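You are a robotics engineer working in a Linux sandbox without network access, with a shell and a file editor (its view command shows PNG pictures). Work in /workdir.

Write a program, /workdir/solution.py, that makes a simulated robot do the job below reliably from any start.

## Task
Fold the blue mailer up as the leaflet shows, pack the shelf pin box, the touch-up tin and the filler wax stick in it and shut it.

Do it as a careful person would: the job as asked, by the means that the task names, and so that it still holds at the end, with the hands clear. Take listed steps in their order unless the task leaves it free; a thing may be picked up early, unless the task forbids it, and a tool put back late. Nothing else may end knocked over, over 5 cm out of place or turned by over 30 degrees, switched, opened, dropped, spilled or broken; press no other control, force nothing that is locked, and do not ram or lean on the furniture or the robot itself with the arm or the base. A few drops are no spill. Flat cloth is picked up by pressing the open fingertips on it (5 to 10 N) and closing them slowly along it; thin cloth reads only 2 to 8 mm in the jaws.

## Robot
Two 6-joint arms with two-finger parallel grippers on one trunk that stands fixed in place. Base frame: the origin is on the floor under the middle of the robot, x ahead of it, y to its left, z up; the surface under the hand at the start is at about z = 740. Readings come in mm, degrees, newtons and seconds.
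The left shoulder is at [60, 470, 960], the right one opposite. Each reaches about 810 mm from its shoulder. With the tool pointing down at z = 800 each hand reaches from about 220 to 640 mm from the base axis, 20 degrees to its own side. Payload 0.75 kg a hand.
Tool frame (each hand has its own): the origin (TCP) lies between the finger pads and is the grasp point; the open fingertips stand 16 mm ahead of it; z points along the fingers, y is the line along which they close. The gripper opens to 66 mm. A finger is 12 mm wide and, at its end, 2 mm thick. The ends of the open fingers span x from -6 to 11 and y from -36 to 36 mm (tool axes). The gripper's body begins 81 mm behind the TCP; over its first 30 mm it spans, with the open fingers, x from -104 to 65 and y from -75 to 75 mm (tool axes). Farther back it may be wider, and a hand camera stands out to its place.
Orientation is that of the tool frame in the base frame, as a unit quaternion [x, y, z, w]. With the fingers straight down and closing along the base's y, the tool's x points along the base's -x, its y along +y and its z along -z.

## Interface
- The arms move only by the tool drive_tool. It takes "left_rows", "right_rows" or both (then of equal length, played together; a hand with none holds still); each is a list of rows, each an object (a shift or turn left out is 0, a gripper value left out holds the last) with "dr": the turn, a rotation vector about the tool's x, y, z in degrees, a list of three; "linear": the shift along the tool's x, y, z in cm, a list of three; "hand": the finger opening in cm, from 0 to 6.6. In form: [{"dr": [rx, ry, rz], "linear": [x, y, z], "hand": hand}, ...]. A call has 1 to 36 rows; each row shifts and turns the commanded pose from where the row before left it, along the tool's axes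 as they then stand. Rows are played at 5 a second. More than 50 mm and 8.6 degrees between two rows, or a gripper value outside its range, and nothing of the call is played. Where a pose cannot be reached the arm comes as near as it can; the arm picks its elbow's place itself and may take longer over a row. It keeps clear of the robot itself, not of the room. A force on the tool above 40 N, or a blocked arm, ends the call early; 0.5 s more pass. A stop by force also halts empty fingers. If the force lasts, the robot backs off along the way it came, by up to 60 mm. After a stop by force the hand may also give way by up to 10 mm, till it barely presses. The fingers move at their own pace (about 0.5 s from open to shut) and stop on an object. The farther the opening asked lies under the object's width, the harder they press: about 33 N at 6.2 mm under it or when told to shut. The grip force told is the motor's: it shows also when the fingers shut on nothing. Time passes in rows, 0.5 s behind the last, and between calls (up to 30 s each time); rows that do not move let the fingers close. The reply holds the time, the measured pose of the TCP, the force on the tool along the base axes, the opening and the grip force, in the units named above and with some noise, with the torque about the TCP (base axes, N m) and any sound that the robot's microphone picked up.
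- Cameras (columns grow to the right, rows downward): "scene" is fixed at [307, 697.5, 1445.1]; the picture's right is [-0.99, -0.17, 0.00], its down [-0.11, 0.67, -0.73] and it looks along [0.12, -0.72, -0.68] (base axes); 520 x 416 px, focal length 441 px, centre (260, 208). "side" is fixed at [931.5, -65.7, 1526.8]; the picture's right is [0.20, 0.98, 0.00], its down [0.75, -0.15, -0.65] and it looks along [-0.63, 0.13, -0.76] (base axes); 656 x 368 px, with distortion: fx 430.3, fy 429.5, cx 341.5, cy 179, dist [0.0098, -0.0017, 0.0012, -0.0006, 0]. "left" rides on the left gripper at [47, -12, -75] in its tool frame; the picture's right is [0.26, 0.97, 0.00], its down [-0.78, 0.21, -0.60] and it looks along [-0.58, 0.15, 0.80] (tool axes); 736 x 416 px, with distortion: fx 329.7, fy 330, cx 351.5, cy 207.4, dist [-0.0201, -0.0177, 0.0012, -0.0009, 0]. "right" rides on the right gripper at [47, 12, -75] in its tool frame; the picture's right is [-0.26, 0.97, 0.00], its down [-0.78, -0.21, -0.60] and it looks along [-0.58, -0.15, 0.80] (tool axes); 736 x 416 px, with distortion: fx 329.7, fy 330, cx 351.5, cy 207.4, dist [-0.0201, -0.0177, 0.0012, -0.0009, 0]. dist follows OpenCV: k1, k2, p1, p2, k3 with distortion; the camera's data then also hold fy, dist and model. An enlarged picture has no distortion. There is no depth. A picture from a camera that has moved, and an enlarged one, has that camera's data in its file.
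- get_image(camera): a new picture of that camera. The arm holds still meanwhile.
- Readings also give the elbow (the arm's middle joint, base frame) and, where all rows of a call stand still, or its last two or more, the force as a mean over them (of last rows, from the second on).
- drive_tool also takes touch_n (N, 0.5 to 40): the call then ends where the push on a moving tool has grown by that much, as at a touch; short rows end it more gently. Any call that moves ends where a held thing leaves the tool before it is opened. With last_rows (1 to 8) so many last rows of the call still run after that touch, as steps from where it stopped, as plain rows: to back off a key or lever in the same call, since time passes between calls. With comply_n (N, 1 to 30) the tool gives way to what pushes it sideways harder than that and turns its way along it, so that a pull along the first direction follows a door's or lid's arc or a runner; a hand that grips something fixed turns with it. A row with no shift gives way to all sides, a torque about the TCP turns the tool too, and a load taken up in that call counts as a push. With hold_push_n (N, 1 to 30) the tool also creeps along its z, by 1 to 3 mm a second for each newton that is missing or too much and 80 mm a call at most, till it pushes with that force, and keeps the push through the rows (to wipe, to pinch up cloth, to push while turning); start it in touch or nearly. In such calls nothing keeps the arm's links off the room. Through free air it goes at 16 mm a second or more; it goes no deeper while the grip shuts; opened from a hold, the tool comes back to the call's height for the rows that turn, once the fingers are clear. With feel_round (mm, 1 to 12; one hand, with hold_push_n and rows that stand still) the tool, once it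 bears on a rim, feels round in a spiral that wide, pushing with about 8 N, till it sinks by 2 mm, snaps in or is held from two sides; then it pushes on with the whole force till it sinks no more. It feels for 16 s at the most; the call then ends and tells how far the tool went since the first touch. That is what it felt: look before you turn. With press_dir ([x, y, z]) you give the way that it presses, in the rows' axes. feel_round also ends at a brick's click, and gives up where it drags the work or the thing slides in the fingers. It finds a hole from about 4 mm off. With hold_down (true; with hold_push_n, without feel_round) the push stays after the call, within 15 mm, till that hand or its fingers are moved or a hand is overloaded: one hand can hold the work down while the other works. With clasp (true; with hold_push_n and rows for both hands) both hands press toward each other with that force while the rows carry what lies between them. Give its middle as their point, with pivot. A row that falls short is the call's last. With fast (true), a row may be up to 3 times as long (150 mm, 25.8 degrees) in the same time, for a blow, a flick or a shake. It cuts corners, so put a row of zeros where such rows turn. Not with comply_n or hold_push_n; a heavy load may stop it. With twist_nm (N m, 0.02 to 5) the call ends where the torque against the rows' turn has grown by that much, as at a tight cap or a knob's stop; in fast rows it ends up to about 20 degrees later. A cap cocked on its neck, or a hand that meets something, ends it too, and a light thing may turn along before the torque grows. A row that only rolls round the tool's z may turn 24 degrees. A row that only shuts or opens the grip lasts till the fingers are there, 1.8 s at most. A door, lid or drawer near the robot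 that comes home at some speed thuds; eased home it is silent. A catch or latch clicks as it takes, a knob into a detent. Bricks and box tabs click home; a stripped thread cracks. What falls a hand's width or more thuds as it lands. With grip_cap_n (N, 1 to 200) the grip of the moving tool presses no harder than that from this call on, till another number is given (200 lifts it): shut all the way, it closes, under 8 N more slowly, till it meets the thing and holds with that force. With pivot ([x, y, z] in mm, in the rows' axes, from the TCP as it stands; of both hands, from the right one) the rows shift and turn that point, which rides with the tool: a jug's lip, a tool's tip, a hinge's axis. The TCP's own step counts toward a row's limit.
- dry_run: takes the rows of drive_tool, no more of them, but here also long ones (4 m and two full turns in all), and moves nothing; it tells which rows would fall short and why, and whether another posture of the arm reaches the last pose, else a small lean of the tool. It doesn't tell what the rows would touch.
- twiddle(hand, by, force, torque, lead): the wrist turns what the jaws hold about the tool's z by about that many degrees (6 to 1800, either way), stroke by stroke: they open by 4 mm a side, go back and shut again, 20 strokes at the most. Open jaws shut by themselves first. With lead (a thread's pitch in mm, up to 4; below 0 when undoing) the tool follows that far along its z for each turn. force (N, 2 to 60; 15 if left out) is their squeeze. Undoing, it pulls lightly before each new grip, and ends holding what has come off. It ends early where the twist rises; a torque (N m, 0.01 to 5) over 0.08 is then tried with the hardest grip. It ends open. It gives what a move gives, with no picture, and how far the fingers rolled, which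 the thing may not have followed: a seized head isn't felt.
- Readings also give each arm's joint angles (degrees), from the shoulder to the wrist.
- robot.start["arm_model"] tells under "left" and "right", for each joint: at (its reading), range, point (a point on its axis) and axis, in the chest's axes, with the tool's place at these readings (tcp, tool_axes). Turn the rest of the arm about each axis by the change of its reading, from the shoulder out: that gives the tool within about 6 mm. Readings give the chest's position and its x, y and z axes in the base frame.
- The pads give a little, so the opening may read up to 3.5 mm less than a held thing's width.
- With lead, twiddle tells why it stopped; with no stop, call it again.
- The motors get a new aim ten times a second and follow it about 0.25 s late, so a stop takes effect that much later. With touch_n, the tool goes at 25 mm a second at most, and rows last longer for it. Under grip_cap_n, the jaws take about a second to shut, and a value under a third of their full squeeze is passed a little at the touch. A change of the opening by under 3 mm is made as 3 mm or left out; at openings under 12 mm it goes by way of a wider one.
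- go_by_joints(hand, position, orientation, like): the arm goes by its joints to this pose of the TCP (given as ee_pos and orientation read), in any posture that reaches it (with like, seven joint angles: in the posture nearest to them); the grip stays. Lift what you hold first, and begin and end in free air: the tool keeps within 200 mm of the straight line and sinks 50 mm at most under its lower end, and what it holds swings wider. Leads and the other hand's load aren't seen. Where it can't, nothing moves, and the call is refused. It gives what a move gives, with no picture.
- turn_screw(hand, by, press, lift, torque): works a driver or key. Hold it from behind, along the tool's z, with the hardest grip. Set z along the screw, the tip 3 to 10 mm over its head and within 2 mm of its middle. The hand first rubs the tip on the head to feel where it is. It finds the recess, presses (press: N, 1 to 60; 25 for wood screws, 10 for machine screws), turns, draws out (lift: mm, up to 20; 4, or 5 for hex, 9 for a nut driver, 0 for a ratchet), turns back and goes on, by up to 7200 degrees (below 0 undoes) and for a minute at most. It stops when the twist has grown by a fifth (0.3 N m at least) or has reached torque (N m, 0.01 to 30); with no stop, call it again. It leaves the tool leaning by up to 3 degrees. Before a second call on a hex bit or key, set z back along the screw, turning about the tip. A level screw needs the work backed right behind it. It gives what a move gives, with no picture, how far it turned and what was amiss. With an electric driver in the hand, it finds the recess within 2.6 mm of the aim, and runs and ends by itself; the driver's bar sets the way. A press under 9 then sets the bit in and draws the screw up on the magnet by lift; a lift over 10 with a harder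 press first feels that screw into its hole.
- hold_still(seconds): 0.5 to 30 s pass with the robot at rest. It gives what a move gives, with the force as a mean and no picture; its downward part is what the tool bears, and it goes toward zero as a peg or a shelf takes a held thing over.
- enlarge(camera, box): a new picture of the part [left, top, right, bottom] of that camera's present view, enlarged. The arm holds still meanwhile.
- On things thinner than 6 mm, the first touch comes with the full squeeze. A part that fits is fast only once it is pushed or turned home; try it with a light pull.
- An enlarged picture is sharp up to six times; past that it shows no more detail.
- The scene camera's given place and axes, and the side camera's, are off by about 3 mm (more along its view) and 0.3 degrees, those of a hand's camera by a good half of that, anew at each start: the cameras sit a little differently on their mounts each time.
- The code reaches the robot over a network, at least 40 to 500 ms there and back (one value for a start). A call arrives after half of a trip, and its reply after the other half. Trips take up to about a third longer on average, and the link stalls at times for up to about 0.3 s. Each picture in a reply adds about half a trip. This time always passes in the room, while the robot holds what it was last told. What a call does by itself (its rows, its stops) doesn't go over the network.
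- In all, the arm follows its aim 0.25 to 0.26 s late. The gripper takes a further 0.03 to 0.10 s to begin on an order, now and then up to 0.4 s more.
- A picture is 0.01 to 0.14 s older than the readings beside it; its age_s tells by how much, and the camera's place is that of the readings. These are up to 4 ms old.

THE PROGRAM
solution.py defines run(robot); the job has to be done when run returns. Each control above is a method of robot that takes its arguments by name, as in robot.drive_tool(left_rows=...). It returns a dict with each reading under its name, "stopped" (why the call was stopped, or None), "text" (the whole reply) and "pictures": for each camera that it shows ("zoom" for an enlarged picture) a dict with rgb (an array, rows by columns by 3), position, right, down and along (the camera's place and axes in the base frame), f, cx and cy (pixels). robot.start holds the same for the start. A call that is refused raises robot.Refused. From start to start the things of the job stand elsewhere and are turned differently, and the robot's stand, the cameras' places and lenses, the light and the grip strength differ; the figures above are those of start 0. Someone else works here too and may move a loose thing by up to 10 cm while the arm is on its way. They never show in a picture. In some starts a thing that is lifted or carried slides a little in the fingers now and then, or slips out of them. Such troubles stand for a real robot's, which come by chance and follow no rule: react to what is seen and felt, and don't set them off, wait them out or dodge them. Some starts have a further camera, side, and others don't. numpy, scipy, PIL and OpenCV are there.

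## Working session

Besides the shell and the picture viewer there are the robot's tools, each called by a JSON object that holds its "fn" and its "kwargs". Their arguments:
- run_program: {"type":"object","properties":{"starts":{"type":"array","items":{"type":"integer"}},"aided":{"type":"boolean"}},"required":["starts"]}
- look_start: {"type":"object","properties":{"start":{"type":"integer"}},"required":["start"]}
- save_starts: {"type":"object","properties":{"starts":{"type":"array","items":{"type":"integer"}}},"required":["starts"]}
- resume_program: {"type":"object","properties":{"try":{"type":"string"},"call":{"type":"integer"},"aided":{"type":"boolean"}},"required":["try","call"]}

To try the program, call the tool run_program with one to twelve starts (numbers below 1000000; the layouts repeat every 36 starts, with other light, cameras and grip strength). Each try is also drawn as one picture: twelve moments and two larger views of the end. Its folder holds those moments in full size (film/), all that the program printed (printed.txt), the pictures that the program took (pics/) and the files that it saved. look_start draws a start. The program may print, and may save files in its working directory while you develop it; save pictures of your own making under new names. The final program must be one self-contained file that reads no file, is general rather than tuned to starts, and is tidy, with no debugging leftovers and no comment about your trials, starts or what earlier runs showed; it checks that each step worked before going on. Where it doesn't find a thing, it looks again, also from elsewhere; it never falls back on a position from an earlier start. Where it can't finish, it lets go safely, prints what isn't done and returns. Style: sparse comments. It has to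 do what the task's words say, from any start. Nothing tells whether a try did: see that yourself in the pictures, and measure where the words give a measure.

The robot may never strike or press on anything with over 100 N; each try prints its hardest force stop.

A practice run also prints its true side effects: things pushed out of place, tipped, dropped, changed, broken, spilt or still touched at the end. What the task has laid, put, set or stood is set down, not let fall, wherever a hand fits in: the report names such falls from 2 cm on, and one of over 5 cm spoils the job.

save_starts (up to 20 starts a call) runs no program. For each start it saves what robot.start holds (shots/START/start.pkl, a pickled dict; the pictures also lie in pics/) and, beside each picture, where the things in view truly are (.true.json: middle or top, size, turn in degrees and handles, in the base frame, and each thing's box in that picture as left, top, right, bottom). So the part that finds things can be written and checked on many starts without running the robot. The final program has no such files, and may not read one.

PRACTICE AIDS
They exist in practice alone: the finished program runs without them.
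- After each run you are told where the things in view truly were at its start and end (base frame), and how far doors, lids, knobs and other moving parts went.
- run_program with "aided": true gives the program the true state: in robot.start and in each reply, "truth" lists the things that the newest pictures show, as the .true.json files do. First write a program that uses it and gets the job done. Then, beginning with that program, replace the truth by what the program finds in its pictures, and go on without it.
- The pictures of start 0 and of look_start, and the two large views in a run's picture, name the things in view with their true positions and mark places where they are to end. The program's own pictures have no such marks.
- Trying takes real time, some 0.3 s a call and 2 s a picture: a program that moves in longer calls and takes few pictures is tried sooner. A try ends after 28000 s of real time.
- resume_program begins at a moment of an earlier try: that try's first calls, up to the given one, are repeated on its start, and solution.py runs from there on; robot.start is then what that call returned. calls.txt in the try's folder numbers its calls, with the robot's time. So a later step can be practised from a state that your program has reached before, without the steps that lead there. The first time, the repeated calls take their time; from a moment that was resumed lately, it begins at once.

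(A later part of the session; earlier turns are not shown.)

```bash
cd /workdir; cat dev/rig.py
```

```text
import re
from core import *

TABLE = 740.
OPEN = 66.
BENCH = cuboid(-250, 172, -620, 620, 770, 833)


class Stuck(Exception):
    pass


def lean(azimuth, tilt, roll=0):
    """The tool tilted from straight down towards an azimuth; at roll 0 the jaws close level."""
    return rot([0, 0, 1], azimuth) @ rot([0, 1, 0], -tilt) @ np.diag([-1., 1, -1]) @ rot([0, 0, 1], roll)


def tip_at(R, point, tip=(2, 0, 16)):
    return frame(R, np.asarray(point, float) - R @ np.asarray(tip, float))


def blend(A, B, t):
    return frame(A[:3, :3] @ spin(t * rotvec(A[:3, :3].T @ B[:3, :3])), (1 - t) * A[:3, 3] + t * B[:3, 3])


def strides(A, B, mm, degrees):
    D = inv(A) @ B
    return max(1, int(np.ceil(max(norm(D[:3, 3]) / mm, np.degrees(norm(rotvec(D[:3, :3]))) / degrees))))


class Hand:
    """One arm: its calibration, and the command that makes its soft joints go where they should."""

    STIFFNESS = vec(2.7, 4, 3.9, 1, 2.5, 0.5)
    spot = vec(0, 0, 16)
    PRIOR = np.r_[np.full(6, 2.5), 7, 5, 4, np.full(3, 0.003), np.full(3, 2), np.full(3, 0.003)]

    def __init__(self, name, start):
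        self.name, self.sign = name, SIGN[name]
        self.arm = Arm(start['arm_model'][name], np.array(start['chest position'], float))
        self.errors = np.zeros(18)
        self.play = np.array([vec(0.17, 1.15, 0.53, 0.3, 0.3, 0.3), vec(0, 0.17, 0.09, 0.3, 0.3, 0)])
        self.samples = []
        self.read(start)
        self.forget()

    def read(self, reply):
        self.reading = frame(Rotation.from_quat(reply[self.name + '_orientation']).as_matrix(),
                             reply[self.name + '_ee_pos'])
        self.q = self.arm.solve(self.reading, np.array(reply[self.name + '_joint angles'])[self.arm.used])[0]
        self.gap = reply[self.name + '_finger_gap']
        self.force = np.array(reply[self.name + '_wrist_force'], float)

    def forget(self):
        self.aim, self.drift, self.push = self.q.copy(), np.zeros(6), np.zeros(3)
        self.command, self.grip = self.reading.copy(), self.gap + 0.01

    def base(self, errors):
        foot = frame(np.eye(3), self.arm.point[0])
        return shifted(foot, errors[6:12]) @ inv(foot)

    def pose(self, q=None, errors=None):
        errors = self.errors if errors is None else errors
        return self.base(errors) @ self.arm.chain((self.q if q is None else q) + errors[:6])[0]

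    def camera(self, q, given, errors=None):
        errors = self.errors if errors is None else errors
        return self.pose(q, errors) @ shifted(inv(self.arm.chain(q)[0]) @ given, errors[12:])

    def joints(self, P, near=None):
        q, miss = self.arm.solve(inv(self.base(self.errors)) @ P, None if near is None else near + self.errors[:6])
        q = q - self.errors[:6]
        if miss > 0.5 or q[4] < 6 or np.any(q < self.arm.range[:, 0] + 2) or np.any(q > self.arm.range[:, 1] - 2):
            return None
        return q

    def reaches(self, *poses):
        q = None
        for P in poses:
            q = self.joints(P, q)
            if q is None:
                return False
        return True

    def parts(self, q=None, gap=None):
        q = self.q if q is None else q
        M, axes, p = self.arm.chain(q + self.errors[:6])
        parts = [apply(M, X) for X in gripper_parts(self.gap if gap is None else gap)]
        for a, b, across in ((p[5], p[4], axes[4]), (p[4], p[2], axes[2]), (p[2], p[1], axes[1]),
                             (p[1], p[1] - [0, 0, 120], axes[1])):
            along = unit(b - a)
            link = frame(np.c_[across, np.cross(along, across), along], a)
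            parts.append(apply(link, cuboid(-38, 38, -38, 38, 0, norm(b - a) + 25)))
        return [apply(self.base(self.errors), X) for X in parts]

    def lead(self, q, push):
        """Takes q as the new aim and gives the command, which leads it by friction, sag and push."""
        self.drift = np.clip(self.drift + (q - self.aim) / 0.12, -1, 1)
        self.aim, self.push = q, push
        M, axes, points = self.arm.chain(q)
        torque = np.cross(axes, apply(M, self.spot) - points) @ push / 1000
        drag, load = self.resistance(q)
        return self.arm.chain(q + self.play[0] * drag + self.play[1] * load + torque / self.STIFFNESS)[0]

    def resistance(self, q):
        load = -self.arm.weight_torque(q)
        return self.drift * np.r_[1, 0.25 + 0.1 * abs(load[1]), 1, 1, 1, 1], load

    def learn_play(self):
        lag = self.arm.solve(self.command, self.q)[0] - self.q
        self.samples.append((abs(self.drift) == 1, *self.resistance(self.q), lag))
        moved, drag, load, lag = map(np.array, zip(*self.samples))
        for j in range(6):
            A, b = np.c_[drag[:, j], load[:, j]][moved[:, j]], lag[moved[:, j], j]
            self.play[:, j] += np.linalg.solve(A.T @ A + np.diag([2, 10]), A.T @ (b - A @ self.play[:, j]))


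class Rig:
    """Both arms and the cameras."""

    def __init__(self, robot):
        self.robot = robot
        self.hands = {name: Hand(name, robot.start) for name in HANDS}
        self.left, self.right = self.hands.values()
        self.fixed = {name: View(p) for name, p in robot.start['pictures'].items() if name not in HANDS}
        self.heard = ''

    def other(self, hand):
        return self.right if hand is self.left else self.left

    def call(self, name, **arguments):
        reply = getattr(self.robot, name)(**arguments)
        if 'left_ee_pos' in reply:
            for hand in self.hands.values():
                hand.read(reply)
        self.heard += ''.join(line for line in reply['text'].lower().splitlines() if 'click' in line)
        return reply

    def play(self, tracks, carrying=False, **options):
        """tracks: for each hand a list of (joint angles, push, grip), all of one length."""
        rows, step = {hand: [] for hand in tracks}, []
        for number, steps in enumerate(zip(*tracks.values())):
            ends = {hand: (hand.command, hand.lead(q, push)) for hand, (q, push, _) in zip(tracks, steps)}
            n = max(strides(*pair, 48, 8.2) for pair in ends.values())
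            step += [number] * n
            for (hand, (A, B)), (_, _, grip) in zip(ends.items(), steps):
                for k in range(n):
                    D = inv(blend(A, B, k / n)) @ blend(A, B, (k + 1) / n)
                    row = {'linear': (D[:3, 3] / 10).tolist(), 'dr': np.degrees(rotvec(D[:3, :3])).tolist()}
                    if grip != hand.grip:
                        row['hand'] = float(np.clip(grip, 0, OPEN)) / 10
                    rows[hand].append(row)
                    hand.grip = grip
                hand.command = B
        for k in range(0, len(step), 36):
            reply = self.call('drive_tool', **{h.name + '_rows': r[k:k + 36] for h, r in rows.items()}, **options)
            why = reply['stopped'] or next((key for key in reply if 'out of reach' in key), None)
            if why:
                for hand in tracks:
                    hand.forget()
                row = re.search(r'row (\d+).*left the tool', why)
                if carrying or not row:
                    raise Stuck(why)
                rest = step[min(k + int(row[1]), len(step) - 1)]
                return self.play({hand: steps[rest:] for hand, steps in tracks.items()}, **options)
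        return reply

    def track(self, hand, poses, grip=None, push=None, speed=20):
        """Straight lines through the poses; grip and push may be given for each of them."""
        n = len(poses)
        grips = np.broadcast_to(hand.grip if grip is None else grip, n)
        pushes = np.broadcast_to(np.zeros(3) if push is None else push, (n, 3))
        q, A, g0, f0, steps = hand.aim, hand.pose(hand.aim), hand.grip, hand.push, []
        for B, g1, f1 in zip(poses, grips, pushes):
            m = max(strides(A, B, speed, min(7, speed / 3)), int(norm(f1 - f0) / 6))
            for t in np.arange(1, m + 1) / m:
                q = hand.joints(blend(A, B, t), q)
                if q is None:
                    raise Stuck('the %s hand does not reach' % hand.name)
                steps.append((q, f0 + t * (f1 - f0), g0 + t * (g1 - g0) if np.ndim(grip) else g1))
            A, g0, f0 = B, g1, f1
        return steps

    def move(self, hand, *poses, grip=None, push=None, speed=20, **options):
        return self.play({hand: self.track(hand, poses, grip, push, speed)}, **options)

    def swing(self, hand, P, grip=None):
        """Through free air, joint by joint."""
        q = hand.joints(P)
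        if q is None:
            raise Stuck('the %s hand does not reach' % hand.name)
        n = int(max(strides(hand.pose(hand.aim), P, 35, 7), abs(q - hand.aim).max() / 7)) + 1
        t = np.r_[np.arange(1, n) / n, 1 - 0.3 / n, 1]
        grip = hand.grip if grip is None else grip
        return self.play({hand: [(hand.aim + s * (q - hand.aim), np.zeros(3), grip) for s in t]})

    def set_grip(self, hand, grip, **options):
        return self.play({hand: [(hand.aim, hand.push, grip)]}, **options)

    def reset(self, hand):
        """Makes the commanded pose known again; the hand has to be in free air."""
        self.call('go_by_joints', hand=hand.name, position=hand.command[:3, 3].tolist(),
                  orientation=Rotation.from_matrix(hand.command[:3, :3]).as_quat().tolist())

    def mask(self, view, name, target):
        far = view.depth(target) + 60
        parts = [X for hand in self.hands.values() for k, X in enumerate(hand.parts())
                 if view.depth(X).min() < far and (hand.name != name or k < 2)]
        if name in self.fixed and view.pose[0, 3] < 172:
            parts.append(BENCH)
        view.hide(parts, 3)
        view.name = name
        return view

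    def hand_view(self, hand, target):
        view = View(self.call('get_image', camera=hand.name)['pictures'][hand.name])
        view.q, view.given = hand.q.copy(), view.pose
        view.pose = hand.camera(view.q, view.given)
        return self.mask(view, hand.name, target)

    def fixed_view(self, name, target, radius):
        whole = self.fixed[name]
        p, r = whole.project(target), radius * whole.f[0] / whole.depth(target)
        low, high = np.clip(p - r, 0, whole.size), np.clip(p + r, 0, whole.size)
        if np.any(high - low < 12):
            return None
        view = View(self.call('enlarge', camera=name, box=[int(v) for v in (*low, *high)])['pictures']['zoom'])
        view.pose = whole.pose.copy()
        return self.mask(view, name, target)


# ---------------------------------------------------------------- finding and following the blank

def top_view(view, image, centre, half, step, z):
    g = np.arange(-half, half + step / 2, step)
    X = np.stack(np.broadcast_arrays(centre[0] + g[:, None], centre[1] + g, z), -1)
    p = view.project(X)
    return view.sample(image, p), view.shows(p) & (view.depth(X) > 30)


def search_blank(views):
    """The flat blank's place and turn, roughly, and how well it matches (1 at best)."""
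    step, half, reach, centre = 5, 650, 300, (400, 50)
    vote = weight = 0
    for view in views:
        hue, seen = top_view(view, view.hue, centre, half, step, TABLE + 3)
        vote, weight = vote + seen * np.clip((hue - 0.12) / 0.05, -1, 1), weight + seen
    vote = (vote / np.maximum(weight, 1)).astype(np.float32)
    best = (-np.inf, None)
    for yaw in range(-180, 180, 3):
        shape = np.zeros((2 * reach // step + 1,) * 2, np.uint8)
        for outline in BLANK.outline:
            p = (outline @ rot([0, 0, 1], yaw)[:2, :2].T + reach) / step
            cv2.fillPoly(shape, [np.round(p[:, ::-1] * 16).astype(np.int32)], 1, shift=4)
        template = 2. * shape - cv2.dilate(shape, np.ones((9, 9), np.uint8))
        score = cv2.matchTemplate(vote, template.astype(np.float32), cv2.TM_CCORR) / abs(template).sum()
        i, j = np.unravel_index(score.argmax(), score.shape)
        if score[i, j] > best[0]:
            best = score[i, j], vec(centre[0] + i * step + reach - half, centre[1] + j * step + reach - half, TABLE, yaw)
    return best[1], best[0]


class Fit:
    """Fits the box's pose, its hinge angles and the cameras' poses to the blue edges in some views."""

    def __init__(self, views, pose, angles, pose_sd, angle_sd, camera_sd, reaches):
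        n = len(angles)
        sd = np.r_[pose_sd, pose_sd, 0, pose_sd / 3, angle_sd, np.tile(np.repeat(camera_sd, 3), len(views))]
        prior = np.diag(1 / np.maximum(sd, 1e-5) ** 2)
        cameras, x = [view.pose for view in views], np.zeros(len(sd))
        for reach in reaches:
            F = BLANK.frames(pose + x[:4], angles + x[4:4 + n])
            axes = np.einsum('nij,nj->ni', F[:, :3, :3], BLANK.axis)
            pivots = np.einsum('nij,nj->ni', F[:, :3, :3], BLANK.pivot) + F[:, :3, 3]
            axes[0], pivots[0] = (0, 0, 1), F[0, :3, 3]
            J, d, found, panels, scale = [], [], [], [], []
            for k, view in enumerate(views):
                X, p, normal, panel = edge_points(view, F)
                px = float(np.clip(reach * view.f[0] / norm(F[0, :3, 3] - view.pose[:3, 3]), 2.5, 45))
                offset, ok = find_edges(view, p, normal, px)
                g = edge_gradient(view, X, p, normal)
                turns = np.einsum('nji,ni->nj', np.cross(axes, X[:, None] - pivots), g) * np.radians(1)
                turns *= BLANK.moved_by[panel]
                rows = np.zeros((len(X), len(sd)))
                rows[:, :3], rows[:, 3], rows[:, 5:4 + n] = g, turns[:, 0], turns[:, 1:]
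                rows[:, 4 + n + 6 * k:10 + n + 6 * k] = -np.c_[g, np.cross(X - view.pose[:3, 3], g)]
                for store, part in zip((J, d, found, panels, scale), (rows, offset, ok, panel, np.full(len(X), px))):
                    store.append(part)
            J, d, found, panels, scale = map(np.concatenate, (J, d, found, panels, scale))
            dx = np.zeros(len(sd))
            for share in (1, 0.6, 0.35, 0.35):
                w = found / (1 + ((d - J @ dx) / (share * scale)) ** 2) ** 2 / np.maximum(1, scale / 3) ** 2
                self.information = J.T @ (J * w[:, None])
                dx = np.linalg.solve(self.information + prior, J.T @ (w * d) - prior @ x)
            x += dx
            for view, camera, twist in zip(views, cameras, x[4 + n:].reshape(-1, 6)):
                view.pose = shifted(camera, twist)
        self.pose, self.angles = pose + x[:4], angles + x[4:4 + n]
        self.sd = np.sqrt(np.diag(inv(self.information + prior)))
        self.matched = np.bincount(panels[found & (abs(d - J @ dx) < 0.5 * scale)], minlength=n)
        self.expected = np.bincount(panels, minlength=n)
        self.share = self.matched.sum() / max(self.expected.sum(), 1)


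FLAT = np.zeros(len(BLANK.names))


def locate_camera(view, pose, camera_sd):
    fit = Fit([view], pose, FLAT, 0, FLAT, camera_sd, (25, 20, 14, 10, 7, 5, 3, 2, 2, 2))
    return fit.information[-6:, -6:] if fit.matched.sum() > 70 and fit.share > 0.55 else None


def calibrate(hand, sightings):
    """Joint offsets and the places of the arm's foot and camera, from views of the flat blank."""
    def misses(errors):
        rows = []
        for view, _ in sightings:
            C = hand.camera(view.q, view.given, errors)
            rows.append(np.r_[C[:3, 3] - view.pose[:3, 3], rotvec(C[:3, :3] @ view.pose[:3, :3].T)])
        return np.array(rows)

    floor = np.diag(np.repeat([0.25, 0.001], 3) ** 2)
    weights = np.array([inv(inv(H + np.diag(np.repeat([1e-4, 1], 3))) + floor) for _, H in sightings])
    trust = np.ones(len(sightings))
    for _ in range(5):
        r = misses(hand.errors)
        J = np.stack([(misses(hand.errors + 0.01 * e) - r) / 0.01 for e in np.diag(hand.PRIOR)], -1)
        A = np.einsum('n,nia,nij->naj', trust, J, weights)
        step = np.linalg.solve(np.einsum('naj,njb->ab', A, J) + np.eye(18),
                               -np.einsum('naj,nj->a', A, r) - hand.errors / hand.PRIOR)
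        hand.errors = hand.errors + step * hand.PRIOR
        r = r + J @ step
        trust = 1 / (1 + np.einsum('ni,nij,nj->n', r, weights, r) / 40)
    return trust
```

```bash
cd /workdir; cat dev/job.py
```

```text
from rig import *


UP = vec(0, 0, 1)
NONE = np.zeros(3)


def cos(degrees):
    return np.cos(np.radians(degrees))


def sin(degrees):
    return np.sin(np.radians(degrees))


def lowest_tip(R, gap=OPEN):
    """The lowest point of the open fingers' inner edges, in tool axes."""
    return vec(2 - 6 * np.sign(np.round(R[2, 0], 1)), -gap / 2 * np.sign(R[2, 1]), 16)


class Job(Rig):
    def start(self):
        views = [self.mask(view, name, vec(400, 50, TABLE)) for name, view in self.fixed.items()]
        for hand in self.hands.values():
            self.reset(hand)
        self.play({hand: self.track(hand, [tip_at(lean(-70 * hand.sign, 10), [330, 330 * hand.sign, 1020])], speed=35)
                   for hand in self.hands.values()})
        for name in self.fixed:
            self.fixed[name] = self.mask(View(self.call('get_image', camera=name)['pictures'][name]), name, vec(400, 50, TABLE))
            views.append(self.fixed[name])
        self.box, score = search_blank(views)
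        self.angles = FLAT.copy()
        self.robot.log('search', self.box, round(score, 2))
        views = [self.fixed_view(name, self.at(70, 0, 0), 270) for name in self.fixed]
        fit = Fit([v for v in views if v], self.box, FLAT, 10, FLAT, (3, 0.005), (14, 10, 7, 5, 3, 2, 2))
        self.box = fit.pose
        self.robot.log('fit', self.box, round(fit.share, 2), fit.matched.sum(), self.robot.state())
        for view in views:
            if view:
                self.fixed[view.name].pose = view.pose
        for hand in self.hands.values():
            self.survey(hand)

    def at(self, u, v, w):
        return apply(self.origin(), [u, v, w])

    def origin(self):
        return frame(rot([0, 0, 1], self.box[3]), self.box[:3])

    def put(self, R, point, tip=(2, 0, 16)):
        return self.origin() @ tip_at(R, point, tip)

    def look(self, pose_sd=4, angle_sd=FLAT, reaches=(8, 6, 4, 3, 2, 2), hands=()):
        target = self.at(30, 0, 40)
        views = [self.fixed_view(name, target, 240) for name in self.fixed]
        views = [v for v in views if v] + [self.hand_view(hand, target) for hand in hands]
        fit = Fit(views, self.box, self.angles, pose_sd, angle_sd, (0.2, 0.0002), reaches)
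        self.box, self.angles, self.views = fit.pose, fit.angles, views
        return fit

    def angle(self, name):
        return self.angles[BLANK.index[name]]

    def press(self, hand, R, u, v, force=18, grip=OPEN):
        corner = (2 - 6 * np.sign(round(R[2, 0], 1)), 0, 16)
        self.move(hand, self.put(R, [u, v, 12], corner), speed=15, grip=grip)
        self.move(hand, self.put(R, [u, v, 3], corner), self.put(R, [u, v, 2.5], corner),
                  push=[NONE, -force * UP], speed=4)

    def ease(self, hand, rise=15):
        P = hand.pose(hand.aim)
        self.move(hand, P, *[shifted(P, vec(0, 0, h, 0, 0, 0)) for h in (4, 12, rise)], speed=20)

    def hold_box(self, hand, grip=8):
        """Holds the floor down on the hand's own side, leaving the other side free."""
        self.hold_floor(hand, 0, 49 * hand.sign, lean(90 * hand.sign, -8), grip=grip)

    def hold_middle(self, hand):
        """Holds the tray down by its floor, clear of the lid's flaps."""
        self.hold_floor(hand, -8, 24 * hand.sign, lean(-90 * hand.sign, 7, 90 * hand.sign), grip=36)

    def withdraw(self, hand):
        P, outward = hand.pose(hand.aim), self.origin()[:3, 1] * hand.sign
        self.move(hand, P, *[shifted(P, np.r_[out * outward + up * UP, NONE])
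                             for out, up in ((0, 4), (0, 15), (18, 66), (70, 110))])

    def scoop(self, hand, R, hinge, out, radius, goal=55, force=8.5):
        """Lifts a flat flap by pressing a fingertip against its edge."""
        hinge, out, tip = vec(*hinge, 0), vec(*out, 0), lowest_tip(R)

        def way(angle):
            return cos(angle) * out + sin(angle) * UP

        def at(angle, r, up=0):
            return self.put(R, hinge + r * way(angle) + up * UP, tip)

        def push(angle, up):
            return self.origin()[:3, :3] @ (up * UP - force * way(angle))

        self.swing(hand, at(0, radius + 10, 70), OPEN)
        self.move(hand, at(0, radius + 5, 12))
        self.move(hand, at(0, radius + 5), push=-4 * UP, speed=4)
        self.move(hand, at(0, radius), push=push(0, -3), speed=2)
        miss = (self.where(hand, tip) - hinge) @ out - radius
        self.robot.log('miss', round(miss, 1), self.where(hand, tip), hand.force)
        hinge += np.clip(miss, -3, 3) * out
        self.move(hand, at(0.1 * goal, radius), at(0.25 * goal, radius), push=[push(3, 1), push(6, 1.5)], speed=5)
        arc = np.linspace(0.45 * goal, goal, 4)
        self.move(hand, *[at(angle, radius) for angle in arc], push=[push(angle / 2, 0) for angle in arc], speed=8)
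        self.robot.log('scoop', self.where(hand, tip), hand.force, self.robot.state())
        self.call('hold_still', seconds=3)
        self.move(hand, at(goal - 6, radius + 8), at(0.55 * goal, radius + 28))

    def crack_front(self):
        """One finger holds the floor down beside the crease while the other lifts the wall by its notch."""
        hand, press = self.left, -16 * UP

        def at(turn, gap, inside, w=3):
            return self.put(rot([0, 1, 0], turn) @ lean(-90, 27), [inside - 54, 2.5, w], (8, gap / 2, 16))

        self.swing(hand, at(-2.6, OPEN, 12, 90), OPEN)
        self.move(hand, at(-2.6, OPEN, 12, 12), speed=15)
        self.move(hand, *[at(-2.6, OPEN, 12)] * 2, push=[NONE, press], speed=4)
        self.move(hand, *[at(-2.6, 61, 12)] * 5, push=press, grip=42, grip_cap_n=12)
        hand.spot, span = vec(8, 28, 16), hand.gap - 3
        self.move(hand, at(40, span, 10), push=press, speed=21)
        hand.spot = Hand.spot
        self.move(hand, at(40, span, 10, 5), at(37, span + 4, 8, 12), at(20, OPEN, -1, 14), at(0, OPEN, 0, 30),
                  grip=[span + 3, span + 6, OPEN, OPEN], speed=15)

    def set_crease(self, hand, pose, push, goal, reached):
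        """Leans on a fold till it has reached the goal, and holds it there so that the crease sets."""
        aim, held = goal, 0
        for _ in range(12):
            self.call('hold_still', seconds=4)
            angle = reached()
            self.robot.log('crease', round(angle), aim, hand.force, self.robot.state())
            held += angle > goal - 4
            if held == 3:
                break
            if abs(angle - goal) > 2:
                aim += np.clip(goal - angle, -4, 2.5)
                self.move(hand, pose(aim), push=push, speed=5)

    def push_front(self, goal):
        hand, rest, R, axes = self.left, self.angle('front'), lean(-90, 30), self.origin()[:3, :3]

        def gap(angle):
            return np.interp(angle, [60, 120], [OPEN, 32])

        def at(angle, clear=0):
            r, drop = np.interp(angle, [80, 105], [61.3, 47]), np.interp(angle, [80, 105], [13, 0])
            point = [-54 - r * cos(angle) - 1.5 * sin(angle) - clear, 30, max(2, r * sin(angle) + 1.5 - 1.5 * cos(angle) - drop)]
            return self.put(R, point, (8, -gap(angle) / 2, 16))

        def push(angle):
            return axes @ vec(np.interp(angle, [30, 70, 150], [8, 4, 3]), 0, np.interp(angle, [30, 90, 150], [2, 0, -5]))

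        def reached():
            u, _, w = self.where(hand, (8, -hand.gap / 2, 16))
            return np.degrees(np.arctan2(w - 1.5, -54 - u)) + 2

        self.move(hand, shifted(at(rest, 7), vec(0, 0, 25, 0, 0, 0)), at(rest, 7), grip=gap(rest), speed=12)
        arc = np.r_[np.arange(rest, goal - 5, 10), goal]
        self.move(hand, *map(at, arc), push=[push(a) for a in arc], grip=gap(arc), speed=8, grip_cap_n=200)
        self.set_crease(hand, at, push(goal), goal, reached)
        arc = [130, 110, 90, 75]
        self.move(hand, *map(at, arc), shifted(at(75), vec(0, 0, 50, 0, 0, 0)), grip=gap(arc + [75]), speed=15)

    def crack_wing(self):
        holder, R = lean(80, 35), lean(-90, 25, -90)
        self.swing(self.right, self.put(holder, [172, -35, 90]), OPEN)
        self.press(self.right, holder, 172, -35, 22)
        self.swing(self.left, self.put(R, [174, 145, 90], lowest_tip(R)), OPEN)
        self.scoop(self.left, R, (174, 82), (0, 1), 52.3)
        self.ease(self.right, 90)

    def hold_floor(self, hand, u, v, R, force=20, grip=OPEN):
        self.swing(hand, self.put(R, [u, v, 100]), grip)
        self.press(hand, R, u, v, force, grip)

    def lift_lid(self):
        hand, tip = self.left, (2, 33, 16)

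        def under(back):
            lid = back + min(0.5 * back, 12)
            point = [54 + 61 * cos(back) + 60 * cos(lid), 80, 61 * sin(back) + 60 * sin(lid)]
            return self.put(lean(-90, 57, min(0, 1.1 * back - 90)), point, tip)

        self.move(hand, self.put(lean(-90, 55, -90), [174, 146, 12], tip), grip=OPEN)
        self.move(hand, *[self.put(lean(-90, 55, -90), [174, v, w], tip) for v, w in ((140, 2), (120, 2), (96, 3))], speed=8)
        self.robot.log('under', self.where(hand, tip), self.robot.state())
        self.move(hand, *[under(back) for back in (10, 25, 40, 55, 70, 84)], speed=10)
        self.robot.log('lifted', self.where(hand, tip), self.robot.state())
        away = shifted(under(33), np.r_[self.origin()[:3, 1] * 75, 0, 0, 0])
        self.call('hold_still', seconds=6)
        self.move(hand, under(70), under(50), under(33), away)

    def lid_grip(self, back, lid, depth=0):
        """The left hand on the lid from the side; lid is its angle to the table."""
        along, face = vec(cos(lid), 0, sin(lid)), vec(-sin(lid), 0, cos(lid))
        z = vec(0, -cos(25), 0) - sin(25) * along
        point = vec(54 + 60.8 * cos(back), 62, 1.5 + 60.8 * sin(back)) + 42 * along + depth * z
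        return self.put(np.c_[np.cross(-face, z), -face, z], point)

    def fold_back(self, goal):
        """Holds the lid and drives the back wall over with it, leaving the lid bent back out of the way."""
        hand, rest, at, axes = self.left, self.angle('back'), self.lid_grip, self.origin()[:3, :3]
        lid = rest + self.angle('lid')

        def reached():
            w = self.where(hand, (2, 0, 16))[2] - 1.5 - 42 * sin(80)
            return 180 - np.degrees(np.arcsin(np.clip(w / 60.8, 0, 1)))

        self.move(hand, at(rest, lid, -95), grip=OPEN)
        self.move(hand, at(rest, lid), speed=12)
        self.move(hand, *[at(rest, lid)] * 4, grip=0, grip_cap_n=200)
        self.robot.log('in', hand.gap, self.robot.state())
        stages = [(max(rest, back), lid) for back, lid in ((70, 40), (90, 30), (105, 22), (120, 20))]
        self.move(hand, *[at(*s) for s in stages], push=[axes @ vec(-sin(b), 0, cos(b)) * b / 25 for b, _ in stages], speed=8)
        self.call('hold_still', seconds=10)
        self.robot.log('lid', hand.gap, hand.force, self.robot.state())
        self.move(hand, at(130, 50), push=axes @ vec(-2, 0, -6), speed=8)
        self.ease(self.right, 30)
        self.move(self.right, shifted(self.right.pose(self.right.aim), vec(-20, -90, 110, 0, 0, 0)))
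        self.robot.log('free', hand.gap, hand.force, self.robot.state())
        self.move(hand, at(140, 70), at(goal, 80), push=-7 * UP, speed=6)
        self.set_crease(hand, lambda back: at(back, 80), -7 * UP, goal, reached)
        self.move(hand, at(135, 75), at(120, 65), at(105, 50), speed=10)
        self.move(hand, at(95, 40), at(95, 40, -95), grip=OPEN, speed=12)

    def ear_pose(self, hand, end, angle, clear=0):
        """The shut fingertips against an ear; end is -1 at the front wall and 1 at the back wall."""
        s, wall = hand.sign, self.angle('back' if end > 0 else 'front')
        r, off = np.interp(angle, [-30, 100], [38, 33]), 4 + clear
        out, side = 22 / np.tan(np.radians(wall)) - r * sin(angle) + off * cos(angle), r * cos(angle) + off * sin(angle)
        azimuth = np.interp(angle, [-30, 90, 160], [112, 85, 68] if end > 0 else [80, 92, 108])
        roll = np.interp(angle, [-30, 90], [-35, 0]) * (end < 0)
        return self.put(lean(-s * azimuth, 54, s * roll), [end * (54 + out), s * (90 + side), 22])

    def fold_ear(self, hand, end, goal):
        rest = self.angle('%s %s ear' % (hand.name, 'back' if end > 0 else 'front'))
        axes, s = self.origin()[:3, :3], hand.sign

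        def at(angle, clear=0, aside=0, up=0):
            return shifted(self.ear_pose(hand, end, angle, clear), np.r_[axes @ vec(0, s * aside, up), NONE])

        def push(angle):
            return axes @ vec(-end * cos(angle), -s * sin(angle), 0) * np.interp(angle - rest, [0, 120], [0, 3])

        self.swing(hand, at(rest, 20, 50, 60), 0)
        self.move(hand, at(rest, 20, 40, 3), at(rest, 20), speed=12)
        arc = np.r_[np.arange(rest, goal - 7, 15), goal]
        self.move(hand, *map(at, arc), push=[push(a) for a in arc], speed=10)
        self.robot.log('ear', self.where(hand, (2, 0, 16)), hand.force, self.robot.state())
        self.call('hold_still', seconds=12)
        self.robot.log('held', self.where(hand, (2, 0, 16)), hand.force, self.robot.state())
        self.move(hand, at(130), at(100), at(75), at(75, 0, 45, 60), speed=15)

    def right_wall(self, hand, end):
        """Draws a wall upright by its ear, which slips in the light grip once it stands on the floor."""
        s = hand.sign

        def at(u, w):
            return self.put(rot([0, 1, 0], -10) @ lean(-90 * s, 5, -90 * s), [end * u, 89 * s, w])

        self.swing(hand, at(31, 100), 32)
        self.move(hand, at(31, 45), speed=12)
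        self.move(hand, *[at(31, 45)] * 5, grip=0, grip_cap_n=4)
        self.robot.log('on ear', self.where(hand, (2, 0, 16)), hand.gap, hand.force, self.robot.state())
        self.move(hand, at(23, 41), at(17, 34), push=self.origin()[:3, :3] @ vec(-2 * end, 0, -2), speed=4)
        self.robot.log('drawn', self.where(hand, (2, 0, 16)), hand.gap, hand.force, self.robot.state())
        self.move(hand, *[at(17, 34)] * 2, grip=26, grip_cap_n=200)
        self.move(hand, at(15, 100))

    def roll_pose(self, hand, outer, top, inner, along, tilt, outside=0):
        """One fingertip on a side's inner wall, the other at the given distance from the box's middle."""
        s, turn = hand.sign, outer + top + inner

        def way(angle):
            return vec(cos(angle), sin(angle))

        end = vec(93.3, 1.5) + 61 * way(outer) + 6.8 * way(outer + top) + 59.6 * way(turn) + 1.5 * way(turn - 90)
        tip = end - (59.6 - along) * way(max(turn, 113 - tilt)) + 2 * way(-tilt) * np.interp(turn, [120, 180], [1, 0])
        gap = max(outside - tip[0], 0) / cos(tilt)
        R = rot([0, 1, 0], -10) @ lean(-90 * s, tilt, -90 * s)
        return self.put(R, [2, s * tip[0], max(tip[1], 4.5 + turn / 60)], (2, -s * gap / 2, 16)), gap

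    def roll_side(self, hand):
        def follow(*stages, speed):
            poses, gaps = zip(*[self.roll_pose(hand, *stage) for stage in stages])
            self.move(hand, *poses, grip=gaps, speed=speed)
            self.robot.log('roll', stages[-1], hand.gap, hand.force, self.robot.state())

        entry, aside = self.roll_pose(hand, 0, 10, 0, 42, 42)[0], np.r_[self.origin()[:3, 1] * hand.sign, 0, 0, 0]
        self.move(hand, *[shifted(entry, 30 * aside + vec(0, 0, 30, 0, 0, 0))] * 3, grip=0)
        self.move(hand, shifted(entry, 18 * aside), entry, speed=8)
        follow(*[(outer, 16, 4, 42, 44) for outer in (4, 16, 32, 48, 64, 80)], speed=10)
        follow((66, 16, 4, 30, 46), (64, 16, 4, 13, 46, 138), (78, 16, 4, 13, 44, 124), (90, 16, 4, 13, 42, 108), speed=8)
        follow((91, 32, 8, 13, 40, 106), (91, 54, 8, 13, 38, 104), speed=4)
        follow((90, 56, 8, 28, 32, 103), (90, 59, 10, 42, 26, 103), speed=5)
        follow((90, 70, 12, 42, 24, 102), (90, 81, 14, 42, 20, 100), (90, 90, 20, 42, 16, 98), speed=10)
        for stage in ((90, 92, 28, 42, 12, 97), (90, 92, 43, 45, 9, 97), (90, 92, 58, 50, 6, 97), (90, 90, 72, 54, 4, 96)):
            follow(stage, speed=6)
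            if hand.force[2] > 22:
                raise Stuck('blocked')
        self.seat_tabs(hand)

    def astride(self, hand, w, v=90, tilt=2):
        return self.put(rot([0, 1, 0], -8) @ lean(-90 * hand.sign, tilt, -90 * hand.sign), [0, v * hand.sign, w])

    def seat_tabs(self, hand):
        """Squeezes the inner wall home at its foot, then drags it down till its tabs click into their slots."""
        self.heard = ''
        for w in (9, 6, 5, 5):
            self.move(hand, *[self.astride(hand, w, v) for v in (86, 89, 90, 90, 90)], grip=0)
            self.robot.log('squeeze', hand.gap, hand.force, self.heard, self.robot.state())
            if hand.gap < 10:
                break
            self.move(hand, *[self.astride(hand, w, 84)] * 2, grip=27)
        else:
            raise Stuck('not home')
        self.move(hand, *[self.astride(hand, w)] * 6, grip=0, grip_cap_n=4)
        self.robot.log('light', hand.gap, hand.force, self.heard, self.robot.state())
        for squeeze in (14, 17, 19, 20):
            if self.heard.count('click') >= 2:
                break
            self.move(hand, self.astride(hand, 30), speed=10)
            self.move(hand, *[self.astride(hand, 30)] * 4, grip=0, grip_cap_n=squeeze)
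            self.move(hand, *[self.astride(hand, w) for w in (30, 22, 16, 16, 16)], push=-1.5 * squeeze * UP, speed=3)
            self.robot.log('drag', hand.gap, self.where(hand, (2, 0, 16)), hand.force, self.heard, self.robot.state())
            self.move(hand, *[self.astride(hand, 14)] * 6, grip=0, grip_cap_n=4)
            self.robot.log('light', hand.gap, hand.force, self.heard, self.robot.state())
        self.move(hand, *[self.astride(hand, w) for w in (14, 14, 100)], grip=26, grip_cap_n=200)

    def press_rim(self, hand):
        R = lean(-90 * hand.sign, 0)
        self.swing(hand, self.put(R, [0, 86 * hand.sign, 95]), 50)
        self.move(hand, *[self.put(R, [0, 86 * hand.sign, w]) for w in (72, 65, 64, 64, 64)],
                  push=[NONE, NONE] + [-22 * UP] * 3, speed=6)
        self.robot.log('rim', self.where(hand, (2, 0, 16)), hand.force, self.heard, self.robot.state())
        self.ease(hand, 40)

    def crack_side(self, hand):
        s = hand.sign
        self.scoop(hand, lean(-90 * s, 8, -90 * s), (0, 128 * s), (0, s), 92.7, 34, 6.5)

    def lid_axes(self, slope):
        """Along the lid, to the left, and away from the lid's inner face."""
        return self.origin() @ frame(rot([0, 1, 0], -slope), [54, 0, 62.3])

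    def lid_slope(self):
        return self.angle('back') + self.angle('lid')

    def from_side(self, hand, slant, point, tip=(2, 0, 16)):
        """A pose in the lid's axes with the jaws square to the lid."""
        y, z = -hand.sign * UP, vec(-sin(slant), -hand.sign * cos(slant), 0)
        return tip_at(np.c_[np.cross(y, z), y, z], point, tip)

    def bend_flap(self, hand, grasp, hinge, axis, goal):
        """Takes one of the lid's flaps between the jaws and turns it about its hinge."""
        lid = self.lid_axes(self.lid_slope())

        def at(angle, back=0):
            return lid @ about(axis, vec(*hinge), angle) @ grasp @ frame(np.eye(3), [0, 0, -back])

        self.swing(hand, shifted(at(0, 85), vec(0, 0, 60, 0, 0, 0)), 40)
        self.move(hand, at(0, 65), at(0), speed=15)
        self.move(hand, *[at(0)] * 4, grip=0, grip_cap_n=200)
        self.robot.log('flap', hand.gap, hand.force, self.robot.state())
        self.move(hand, *[at(angle) for angle in np.linspace(0, goal, 9)[1:]], speed=15)
        self.robot.log('bent', hand.gap, hand.force, self.robot.state())
        self.call('hold_still', seconds=3)
        self.move(hand, at(0.85 * goal), at(0.7 * goal), speed=15)
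        self.move(hand, at(0.6 * goal), at(0.6 * goal), at(0.55 * goal, 70), grip=35, speed=15)

    def bend_tuck(self, hand, goal=108):
        grasp = self.from_side(hand, 17, [132, 42 * hand.sign, 0]) @ frame(rot([0, 0, 1], 180), [4, 0, 0])
        self.bend_flap(hand, grasp, (104.3, 0, 0), (0, -1, 0), goal)

    def bend_wing(self, hand, goal=102):
        s = hand.sign
        self.bend_flap(hand, self.from_side(hand, 22, [52, 95 * s, 0]), (0, 82 * s, 0), (s, 0, 0), goal)

    def wing_pose(self, hand, angle, clear=0):
        """One fingertip on the wing's back, the other behind the lid."""
        s, r = hand.sign, 38
        v, n = 82 + r * cos(angle) + 1.5 * sin(angle) + clear, r * sin(angle) - 1.5 * cos(angle)
        gap = n + np.interp(angle, [85, 115], [12, 1.5])
        return self.lid_axes(self.lid_slope()) @ self.from_side(hand, 22, [58, s * v, n], (2, -s * gap / 2, 16)), gap

    def squeeze_wing(self, hand, goal):
        rest = self.angle(hand.name + ' wing')
        start, gap = self.wing_pose(hand, rest, 30)
        self.swing(hand, shifted(start, vec(0, 25 * hand.sign, 50, 0, 0, 0)), gap)
        self.move(hand, start)
        poses, gaps = zip(*[self.wing_pose(hand, angle) for angle in np.linspace(rest, goal, 8)])
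        self.move(hand, *poses, grip=gaps, speed=8)
        self.robot.log('wing', hand.gap, hand.force, self.robot.state())
        self.call('hold_still', seconds=12)
        self.robot.log('held', hand.gap, hand.force, self.robot.state())
        poses, gaps = zip(*[self.wing_pose(hand, *stage) for stage in ((130, 0), (110, 0), (85, 0), (85, 50))])
        self.move(hand, *poses, grip=gaps, speed=12)

    def hold_rim(self, hand):
        """Holds the box down by a side wall's outer corner, clear of the lid."""
        s = hand.sign

        def at(v, w):
            return self.put(lean(-90 * s, 45, -90 * s), [-5, s * v, w], (2, -s * 4.5, 16))

        self.swing(hand, at(135, 120), 9)
        self.move(hand, at(105, 69), at(89, 67.5), speed=10)
        self.move(hand, at(89, 64), at(89, 63.5), push=[NONE, -20 * UP], speed=4)

    def lid_pose(self, hand, slope, along, pitch, gap, tuck=None):
        """One fingertip behind the lid; the other is beyond its end, or bends the tuck as far as given."""
        s, way, face = hand.sign, vec(cos(slope), 0, sin(slope)), vec(-sin(slope), 0, cos(slope))
        R = rot([0, 1, 0], -pitch) @ lean(-90 * s, 32)
        tip = along * way - np.interp(slope, [30, 95], [9.5, 1.5]) * face
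        if tuck is not None:
            normal = vec(sin(slope + tuck), 0, -cos(slope + tuck))
            gap = ((104.3 * way - tip) @ normal + 2.5) / (-s * R[:, 1] @ normal)
        return self.put(R, tip + [54, 20 * s, 62.3], (8, s * gap / 2, 16)), gap

    def close_lid(self, hand):
        def follow(*stages, **options):
            poses, gaps = zip(*[self.lid_pose(hand, *stage) for stage in stages])
            self.move(hand, *poses, grip=gaps, **options)
            self.robot.log('lid', stages[-1][0], hand.gap, hand.force, self.heard, self.robot.state())
            self.snap('lid')
            if norm(hand.force) > 28:
                raise Stuck('blocked')

        rest, self.heard = self.lid_slope(), ''
        start = shifted(self.lid_pose(hand, rest, 102, 0, 50)[0], np.r_[self.origin()[:3, :3] @ vec(20, 0, 0), NONE])
        self.swing(hand, start @ frame(np.eye(3), [0, 0, -90]), 50)
        self.move(hand, start, speed=12)
        follow(*[(slope, np.interp(slope, [30, 90], [102, 95]), 0, np.interp(slope, [45, 80], [40, OPEN]))
                 for slope in np.linspace(rest, 100, 7)], speed=10)
        follow((112, 95, -3, OPEN), (124, 95, -7, OPEN), (136, 93, -10, OPEN), speed=6)
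        follow((136, 92, -10, 44), (137, 90, -8, 44), speed=2)
        follow((138, 80, -2, 0, 68), (140, 70, 4, 0, 92), (143, 58, 12, 0, 126), speed=4)
        follow((148, 53, 13, 0, 125), (153, 49, 13, 0, 121), (158, 46, 13, 0, 117), speed=4)
        follow((160, 50, 12, OPEN), (166, 68, 5, OPEN), (173, 76, 0, OPEN), speed=4)
        follow((180, 78, 0, OPEN), (182, 78, 0, OPEN), speed=4, push=[NONE, -8 * UP])
        self.call('hold_still', seconds=15)
        self.robot.log('shut', hand.force, self.heard, self.robot.state())
        self.ease(hand, 60)

    def where(self, hand, tip):
        return apply(inv(self.origin()) @ hand.pose(), tip)

    def park(self, hand):
        self.swing(hand, tip_at(lean(-70 * hand.sign, 10), [330, 330 * hand.sign, 1020]), OPEN)

    def survey(self, hand):
        s, sightings = hand.sign, []
        for azimuth, tilt, roll, u, v, height in [(70, 5, 0, 40, 30, 210), (40, 25, 0, 70, 20, 130),
                                                  (90, 30, 80, 0, 80, 150), (50, 10, 130, 20, 90, 200),
                                                  (100, 40, -80, 90, 70, 130), (30, 35, -130, 50, 90, 170),
                                                  (80, 15, -60, 110, 40, 190), (60, 45, 60, 20, 60, 110)]:
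            R = lean(-s * azimuth, tilt, s * roll)
            sight = R @ [-0.5, 0.15 * s, 0.85]
            eye = self.at(u, s * v, 0) + sight * (height + 70) / sight[2]
            P = tip_at(R, eye, (47, -12 * s, -75))
            P[0, 3] = np.clip(P[0, 3], 260, 520)
            for _ in range(6):
                if hand.reaches(P):
                    break
                P[1, 3] += 25 * s
            else:
                continue
            self.swing(hand, P)
            self.robot.log(hand.name, 'miss', hand.pose()[:3, 3] - P[:3, 3], 'dq', np.round((hand.q - hand.aim) * 100).astype(int))
            hand.learn_play()
            view = self.hand_view(hand, self.at(0, 0, 0))
            C = view.pose
            information = locate_camera(view, self.box, (8, 0.05))
            self.robot.log('   view', information is not None, view.pose[:3, 3] - C[:3, 3], np.degrees(rotvec(view.pose[:3, :3] @ C[:3, :3].T)))
            if information is not None:
                sightings.append((view, information))
                trust = calibrate(hand, sightings)
        self.robot.log(hand.name, np.round(trust, 2), hand.errors * np.r_[np.ones(9), [57] * 3, 1, 1, 1, [57] * 3], np.round(hand.play * 100))
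        self.park(hand)
```

```bash
cd /workdir; cat dev/dv.py; cat solution.py; cat dev/fake.py; cat dev/r.sh; cat dev/lay.py; cat dev/geo.py
```

```text
import pickle, os, time
from PIL import Image
from rig import *
import fitcam
np.set_printoptions(precision=1,suppress=True,linewidth=200)
KEY=lambda n:{'front wall':'front','back wall':'back','tuck flap':'tuck'}.get(n,n.replace(' wall top',' top').replace(' wall','').replace('lid wing','wing'))
SH=[''.join(w[0] for w in n.split()) if ' ' in n else n for n in BLANK.names]
class Spy:
    def __init__(s,robot):
        s.r=robot; s.start=robot.start; s.Refused=robot.Refused; s.n=0; s.truth={}; s.fresh=set(); s.k=0; s.out=open('log.txt','a'); s.note(robot.start); s.t=0
    def note(s,r):
        if r.get('truth'):
            s.fresh=set()
            for t in r['truth']: k=KEY(t['name'].replace('blue mailer ','')); s.truth[k]=t; s.fresh.add(k)
    def log(s,*a): print(s.n,*a,file=s.out,flush=True)
    def __getattr__(s,f):
        def call(**kw):
            s.n+=1
            try: r=getattr(s.r,f)(**kw)
            except Exception as e: s.log('REFUSED',f,str(e)[:300]); raise
            s.note(r); s.t=r.get('t',s.t)
            ex={k:v for k,v in r.items() if not any(x in k for x in ('ee_pos','orientation','force','torque','finger_gap','joint','elbow','chest','pictures','truth','text','stopped','taken','times;')) and k!='t'}
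            if ex or r['stopped']: s.log('NOTE',f,r['stopped'],ex)
            return r
        return call
    def state(s):
        m=s.truth.get('blue mailer')
        if not m: return ''
        return f"T {m['centre']} {m['yaw']+90} tilt{m['tilt']} "+' '.join(f"{h}={s.truth[n]['now']:.0f}{'' if n in s.fresh else '?'}" for h,n in zip(SH,BLANK.names) if n in s.truth and abs(s.truth[n]['now'])>0.7)
    def save(s,name,obj):
        obj.views=None; r=obj.robot; obj.robot=None; pickle.dump((obj.__dict__,s.n,s.truth),open(name+'.st','wb')); obj.robot=r; s.log('STATE',name)
    def load(s,path,cls):
        d,s.n,s.truth=pickle.load(open(path,'rb')); o=cls.__new__(cls); o.__dict__.update(d); o.robot=s; return o
    def img(s,rgb,name):
        s.k+=1; Image.fromarray(np.asarray(rgb).astype(np.uint8)).save(f'p{s.k:03d}_{s.n}_{name}.png')
def angs(a): return ' '.join(f'{h}={x:.0f}' for h,x in zip(SH,a) if abs(x)>0.7)
def true_box(j):
    m=j.robot.truth['blue mailer']; return vec(m['centre'][0],m['centre'][1],740,m['yaw']+90)
def snap(j,name='z',cams=('side',),r=230,c=(30,0,50)):
    for cam in cams:
        v=j.fixed_view(cam,j.at(*c),r)
        if v: j.robot.img(v.rgb,name)
def where(j,h,tip):
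    return apply(inv(j.origin()),apply(h.pose(),tip))
FAKE=[]
def true_angles(j):
    return np.array([j.robot.truth[n]['now'] if n in j.robot.truth else 0. for n in BLANK.names])
def dump(j,views,name):
    s=j.robot; s.k+=1
    pickle.dump(dict(box=j.box,angles=j.angles,truth=dict(s.truth),fresh=set(s.fresh),views=[dict(name=v.name,pose=v.pose,f=v.f,centre=v.centre,dist=v.dist,rgb=v.rgb.astype(np.uint8),hidden=v.hidden) for v in views]),open(f'v{s.k:03d}_{name}.pkl','wb'))
    for v in views: s.img(v.rgb,name+'_'+v.name)
def tlook(j,name='l',hands=(),r=200,**fake):
    """look with the truth as the first guess"""
    if FAKE:
        for k,v in fake.items(): j.angles[BLANK.index[k.replace('_',' ')]]=v
        return
    target=j.at(20,0,40)
    views=[j.hand_view(h,target) for h in hands]+[v for v in (j.fixed_view(n,target,r) for n in j.fixed) if v]
    j.box=true_box(j)+[0.8,2.3,0,0]; j.angles=true_angles(j)
    fit=Fit(views,j.box,j.angles,2,np.full(17,1.),(0.2,0.0002),(4,3,2,2)); j.box=fit.pose; dump(j,views,name)
    j.robot.log('LOOK',name,j.box,round(fit.share,2),j.robot.state())

import job
job.Job.snap=lambda j,name: None if FAKE else snap(j,name,cams=list(j.fixed),r=170,c=(10,30,40))
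import sys; sys.path.insert(0,'/workdir/dev')
from dv import *
from job import *
def run(robot):
    spy=Spy(robot); j=spy.load('/workdir/runs/053_start2/rim.st',Job)
    L,Rr=j.left,j.right
    j.close_lid(L); j.park(L); tlook(j,'shut'); j.ease(Rr,60); j.park(Rr); j.call('hold_still',seconds=20); tlook(j,'end')
"""kinematic dry run of solution.py: python3 dev/fake.py"""
import sys,os,runpy,traceback; sys.path.insert(0,'/workdir/dev'); os.makedirs('/tmp/fk',exist_ok=True); os.chdir('/tmp/fk')
import rig,job,dv
from rig import *
class R:
    start={}; Refused=Exception
ext={}
PN=['f+','f-','rail','body','block','cam','wrist','fore','upper','foot']
worst={}
def sep(A,B):
    n=np.vstack([A[1],-B[1],unit(B[0].mean(0)-A[0].mean(0))])
    return ((B[0]@n.T).min(0)-(A[0]@n.T).max(0)).max()
def hull(X): return X,ConvexHull(X).equations[:,:3]
BH=hull(BENCH)
def check(j,h):
    A=[hull(X) for X in h.parts()[:8]]; B=[hull(X) for X in j.other(h).parts()[:8]]
    st=[f for f in traceback.extract_stack() if f.filename.endswith(('job.py','solution.py'))]
    key=' '.join(f'{f.name}:{f.lineno}' for f in st[-2:])
    def note(d,what,lim):
        if d<lim and d<worst.get((key,what[-5:]=='bench'),(1e9,))[0]: worst[key,what[-5:]=='bench']=(round(d),h.name,what)
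    for a,X in zip(PN,A):
        note(sep(X,BH),a+'/bench',15)
        if a[0]!='f' or a=='fore': note(X[0][:,2].min()-740,a+'/table',12)
        for b,Y in zip(PN,B):
            if norm(X[0].mean(0)-Y[0].mean(0))<350: note(sep(X,Y),a+'/'+b,20)
def play(self,tracks,**o):
    for h,steps in tracks.items():
        for q,p,g in steps:
            e=ext.setdefault(h.name,[q.copy(),q.copy(),0]); e[0]=np.minimum(e[0],q); e[1]=np.maximum(e[1],q); e[2]=max(e[2],abs(q-h.aim).max())
            h.command=h.lead(q,p); h.q=q; h.grip=h.gap=g
            check(self,h)
    return {'stopped':None,'text':''}
rig.Rig.play=play; rig.Rig.fixed_view=lambda *a:None; rig.Rig.call=lambda *a,**k:{'stopped':None,'text':''}
class F: share=1; sd=np.zeros(30); matched=expected=np.ones(17)*20
job.Job.look=lambda *a,**k:F
dv.Spy.log=lambda *a:None; dv.Spy.save=lambda *a:None; dv.shot=lambda *a,**k:None; dv.FAKE.append(1)
oj=rig.Hand.joints
def joints(s,P,near=None):
    q=oj(s,P,near)
    if q is None: s.bad=(s.arm.solve(inv(s.base(s.errors))@P,near),P[:3,3])
    return q
rig.Hand.joints=joints
try: runpy.run_path('/workdir/solution.py')['run'](R())
except Exception as e:
    tb=traceback.extract_tb(e.__traceback__); print('FAIL',repr(e))
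    for f in tb[1:]:
        if 'rig.py' not in f.filename: print('  ',os.path.basename(f.filename),f.lineno,f.line[:130])
    t=e.__traceback__
    while t.tb_next: t=t.tb_next
    h=t.tb_frame.f_locals.get('hand')
    if h is not None and hasattr(h,'bad'): print(h.bad)
for k,e in ext.items(): print(k,e[0].round(),e[1].round(),'step',round(e[2],1))
for k,v in worst.items(): print('CLOSE',k[0],v)
#!/bin/bash
d=$(ls -d /workdir/runs/$1* | tail -1); cat $d/log.txt | sed -E 's/ (lfe|lbe|rfe|rbe|lo|lt|li|ro|rt|ri|front|back)=(88|89|90|91)\??//g; s/ tilt0//; s/\.0([],])/\1/g' | cut -c1-230; tail -3 $d/printed.txt | cut -c1-300
import sys,json,pickle; sys.path.insert(0,'/workdir/dev')
from rig import *
def truth(st):
    T={}
    for cam in ('scene','side','left','right'):
        try:
            for x in json.load(open(f'/workdir/shots/{st}/pics/000_{cam}.true.json'))['things']: T[x['name']]=x
        except FileNotFoundError: pass
    return T
def start(st): return pickle.load(open(f'/workdir/shots/{st}/start.pkl','rb'))
"""fast convex clearances in blank axes"""
from off import *
def hull(X):
    e=ConvexHull(X).equations[:,:3]; e=np.unique(np.round(e,3),axis=0); c=X.mean(0)
    return X,e,c,norm(X-c,axis=1).max()
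def moved(M,H): return apply(M,H[0]),H[1]@M[:3,:3].T,apply(M,H[2]),H[3]
def sep(A,B,far=40):
    d=norm(A[2]-B[2])-A[3]-B[3]
    if d>far: return d
    n=np.vstack([A[1],-B[1],unit(B[2]-A[2])])
    a,b=A[0]@n.T,B[0]@n.T
    s=b.min(0)-a.max(0); k=s.argmax(); best=s[k]
    if 0<best<far or -6<best<=0:
        n2=np.cross(A[1][:,None],B[1][None]).reshape(-1,3); l=norm(n2,axis=1); n2=n2[l>0.1]/l[l>0.1,None]
        best=max(best,((B[0]@n2.T).min(0)-(A[0]@n2.T).max(0)).max())
    return best
_G={}
def grip(P,gap):
    gap=round(gap)
    if gap not in _G: _G[gap]=[hull(X) for X in gripper_parts(gap)+[cuboid(-38,38,-38,38,-260,-150)]]
    return [moved(P,H) for H in _G[gap]]
GN=PN+['wrist']
_P=[hull(np.vstack([np.c_[o,np.zeros(len(o))],np.c_[o,np.full(len(o),3.)]])) for o in BLANK.outline]
def panels(angles,x=360,skip=()):
    F=BLANK.frames(vec(0,0,0,0),angles)
    d={n:moved(M,H) for n,M,H in zip(BLANK.names,F,_P) if n not in skip}
    d['table']=hull(cuboid(-170,400,-600,600,-40,0)); d['bench']=hull(BENCH-[x,0,740])
    return d
def worst(G,D,skip=()):
    r=[(sep(g,h),a,b) for a,g in zip(GN,G) for b,h in (D.items() if isinstance(D,dict) else zip(GN,D)) if not (a[0]=='f' and b in skip)]
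    return min(r)
def report(G,D,lim=8):
    r=sorted((round(sep(g,h)),a,b) for a,g in zip(GN,G) for b,h in (D.items() if isinstance(D,dict) else zip(GN,D)))
    return '; '.join(f'{a}/{b} {d}' for d,a,b in r if d<lim)
```

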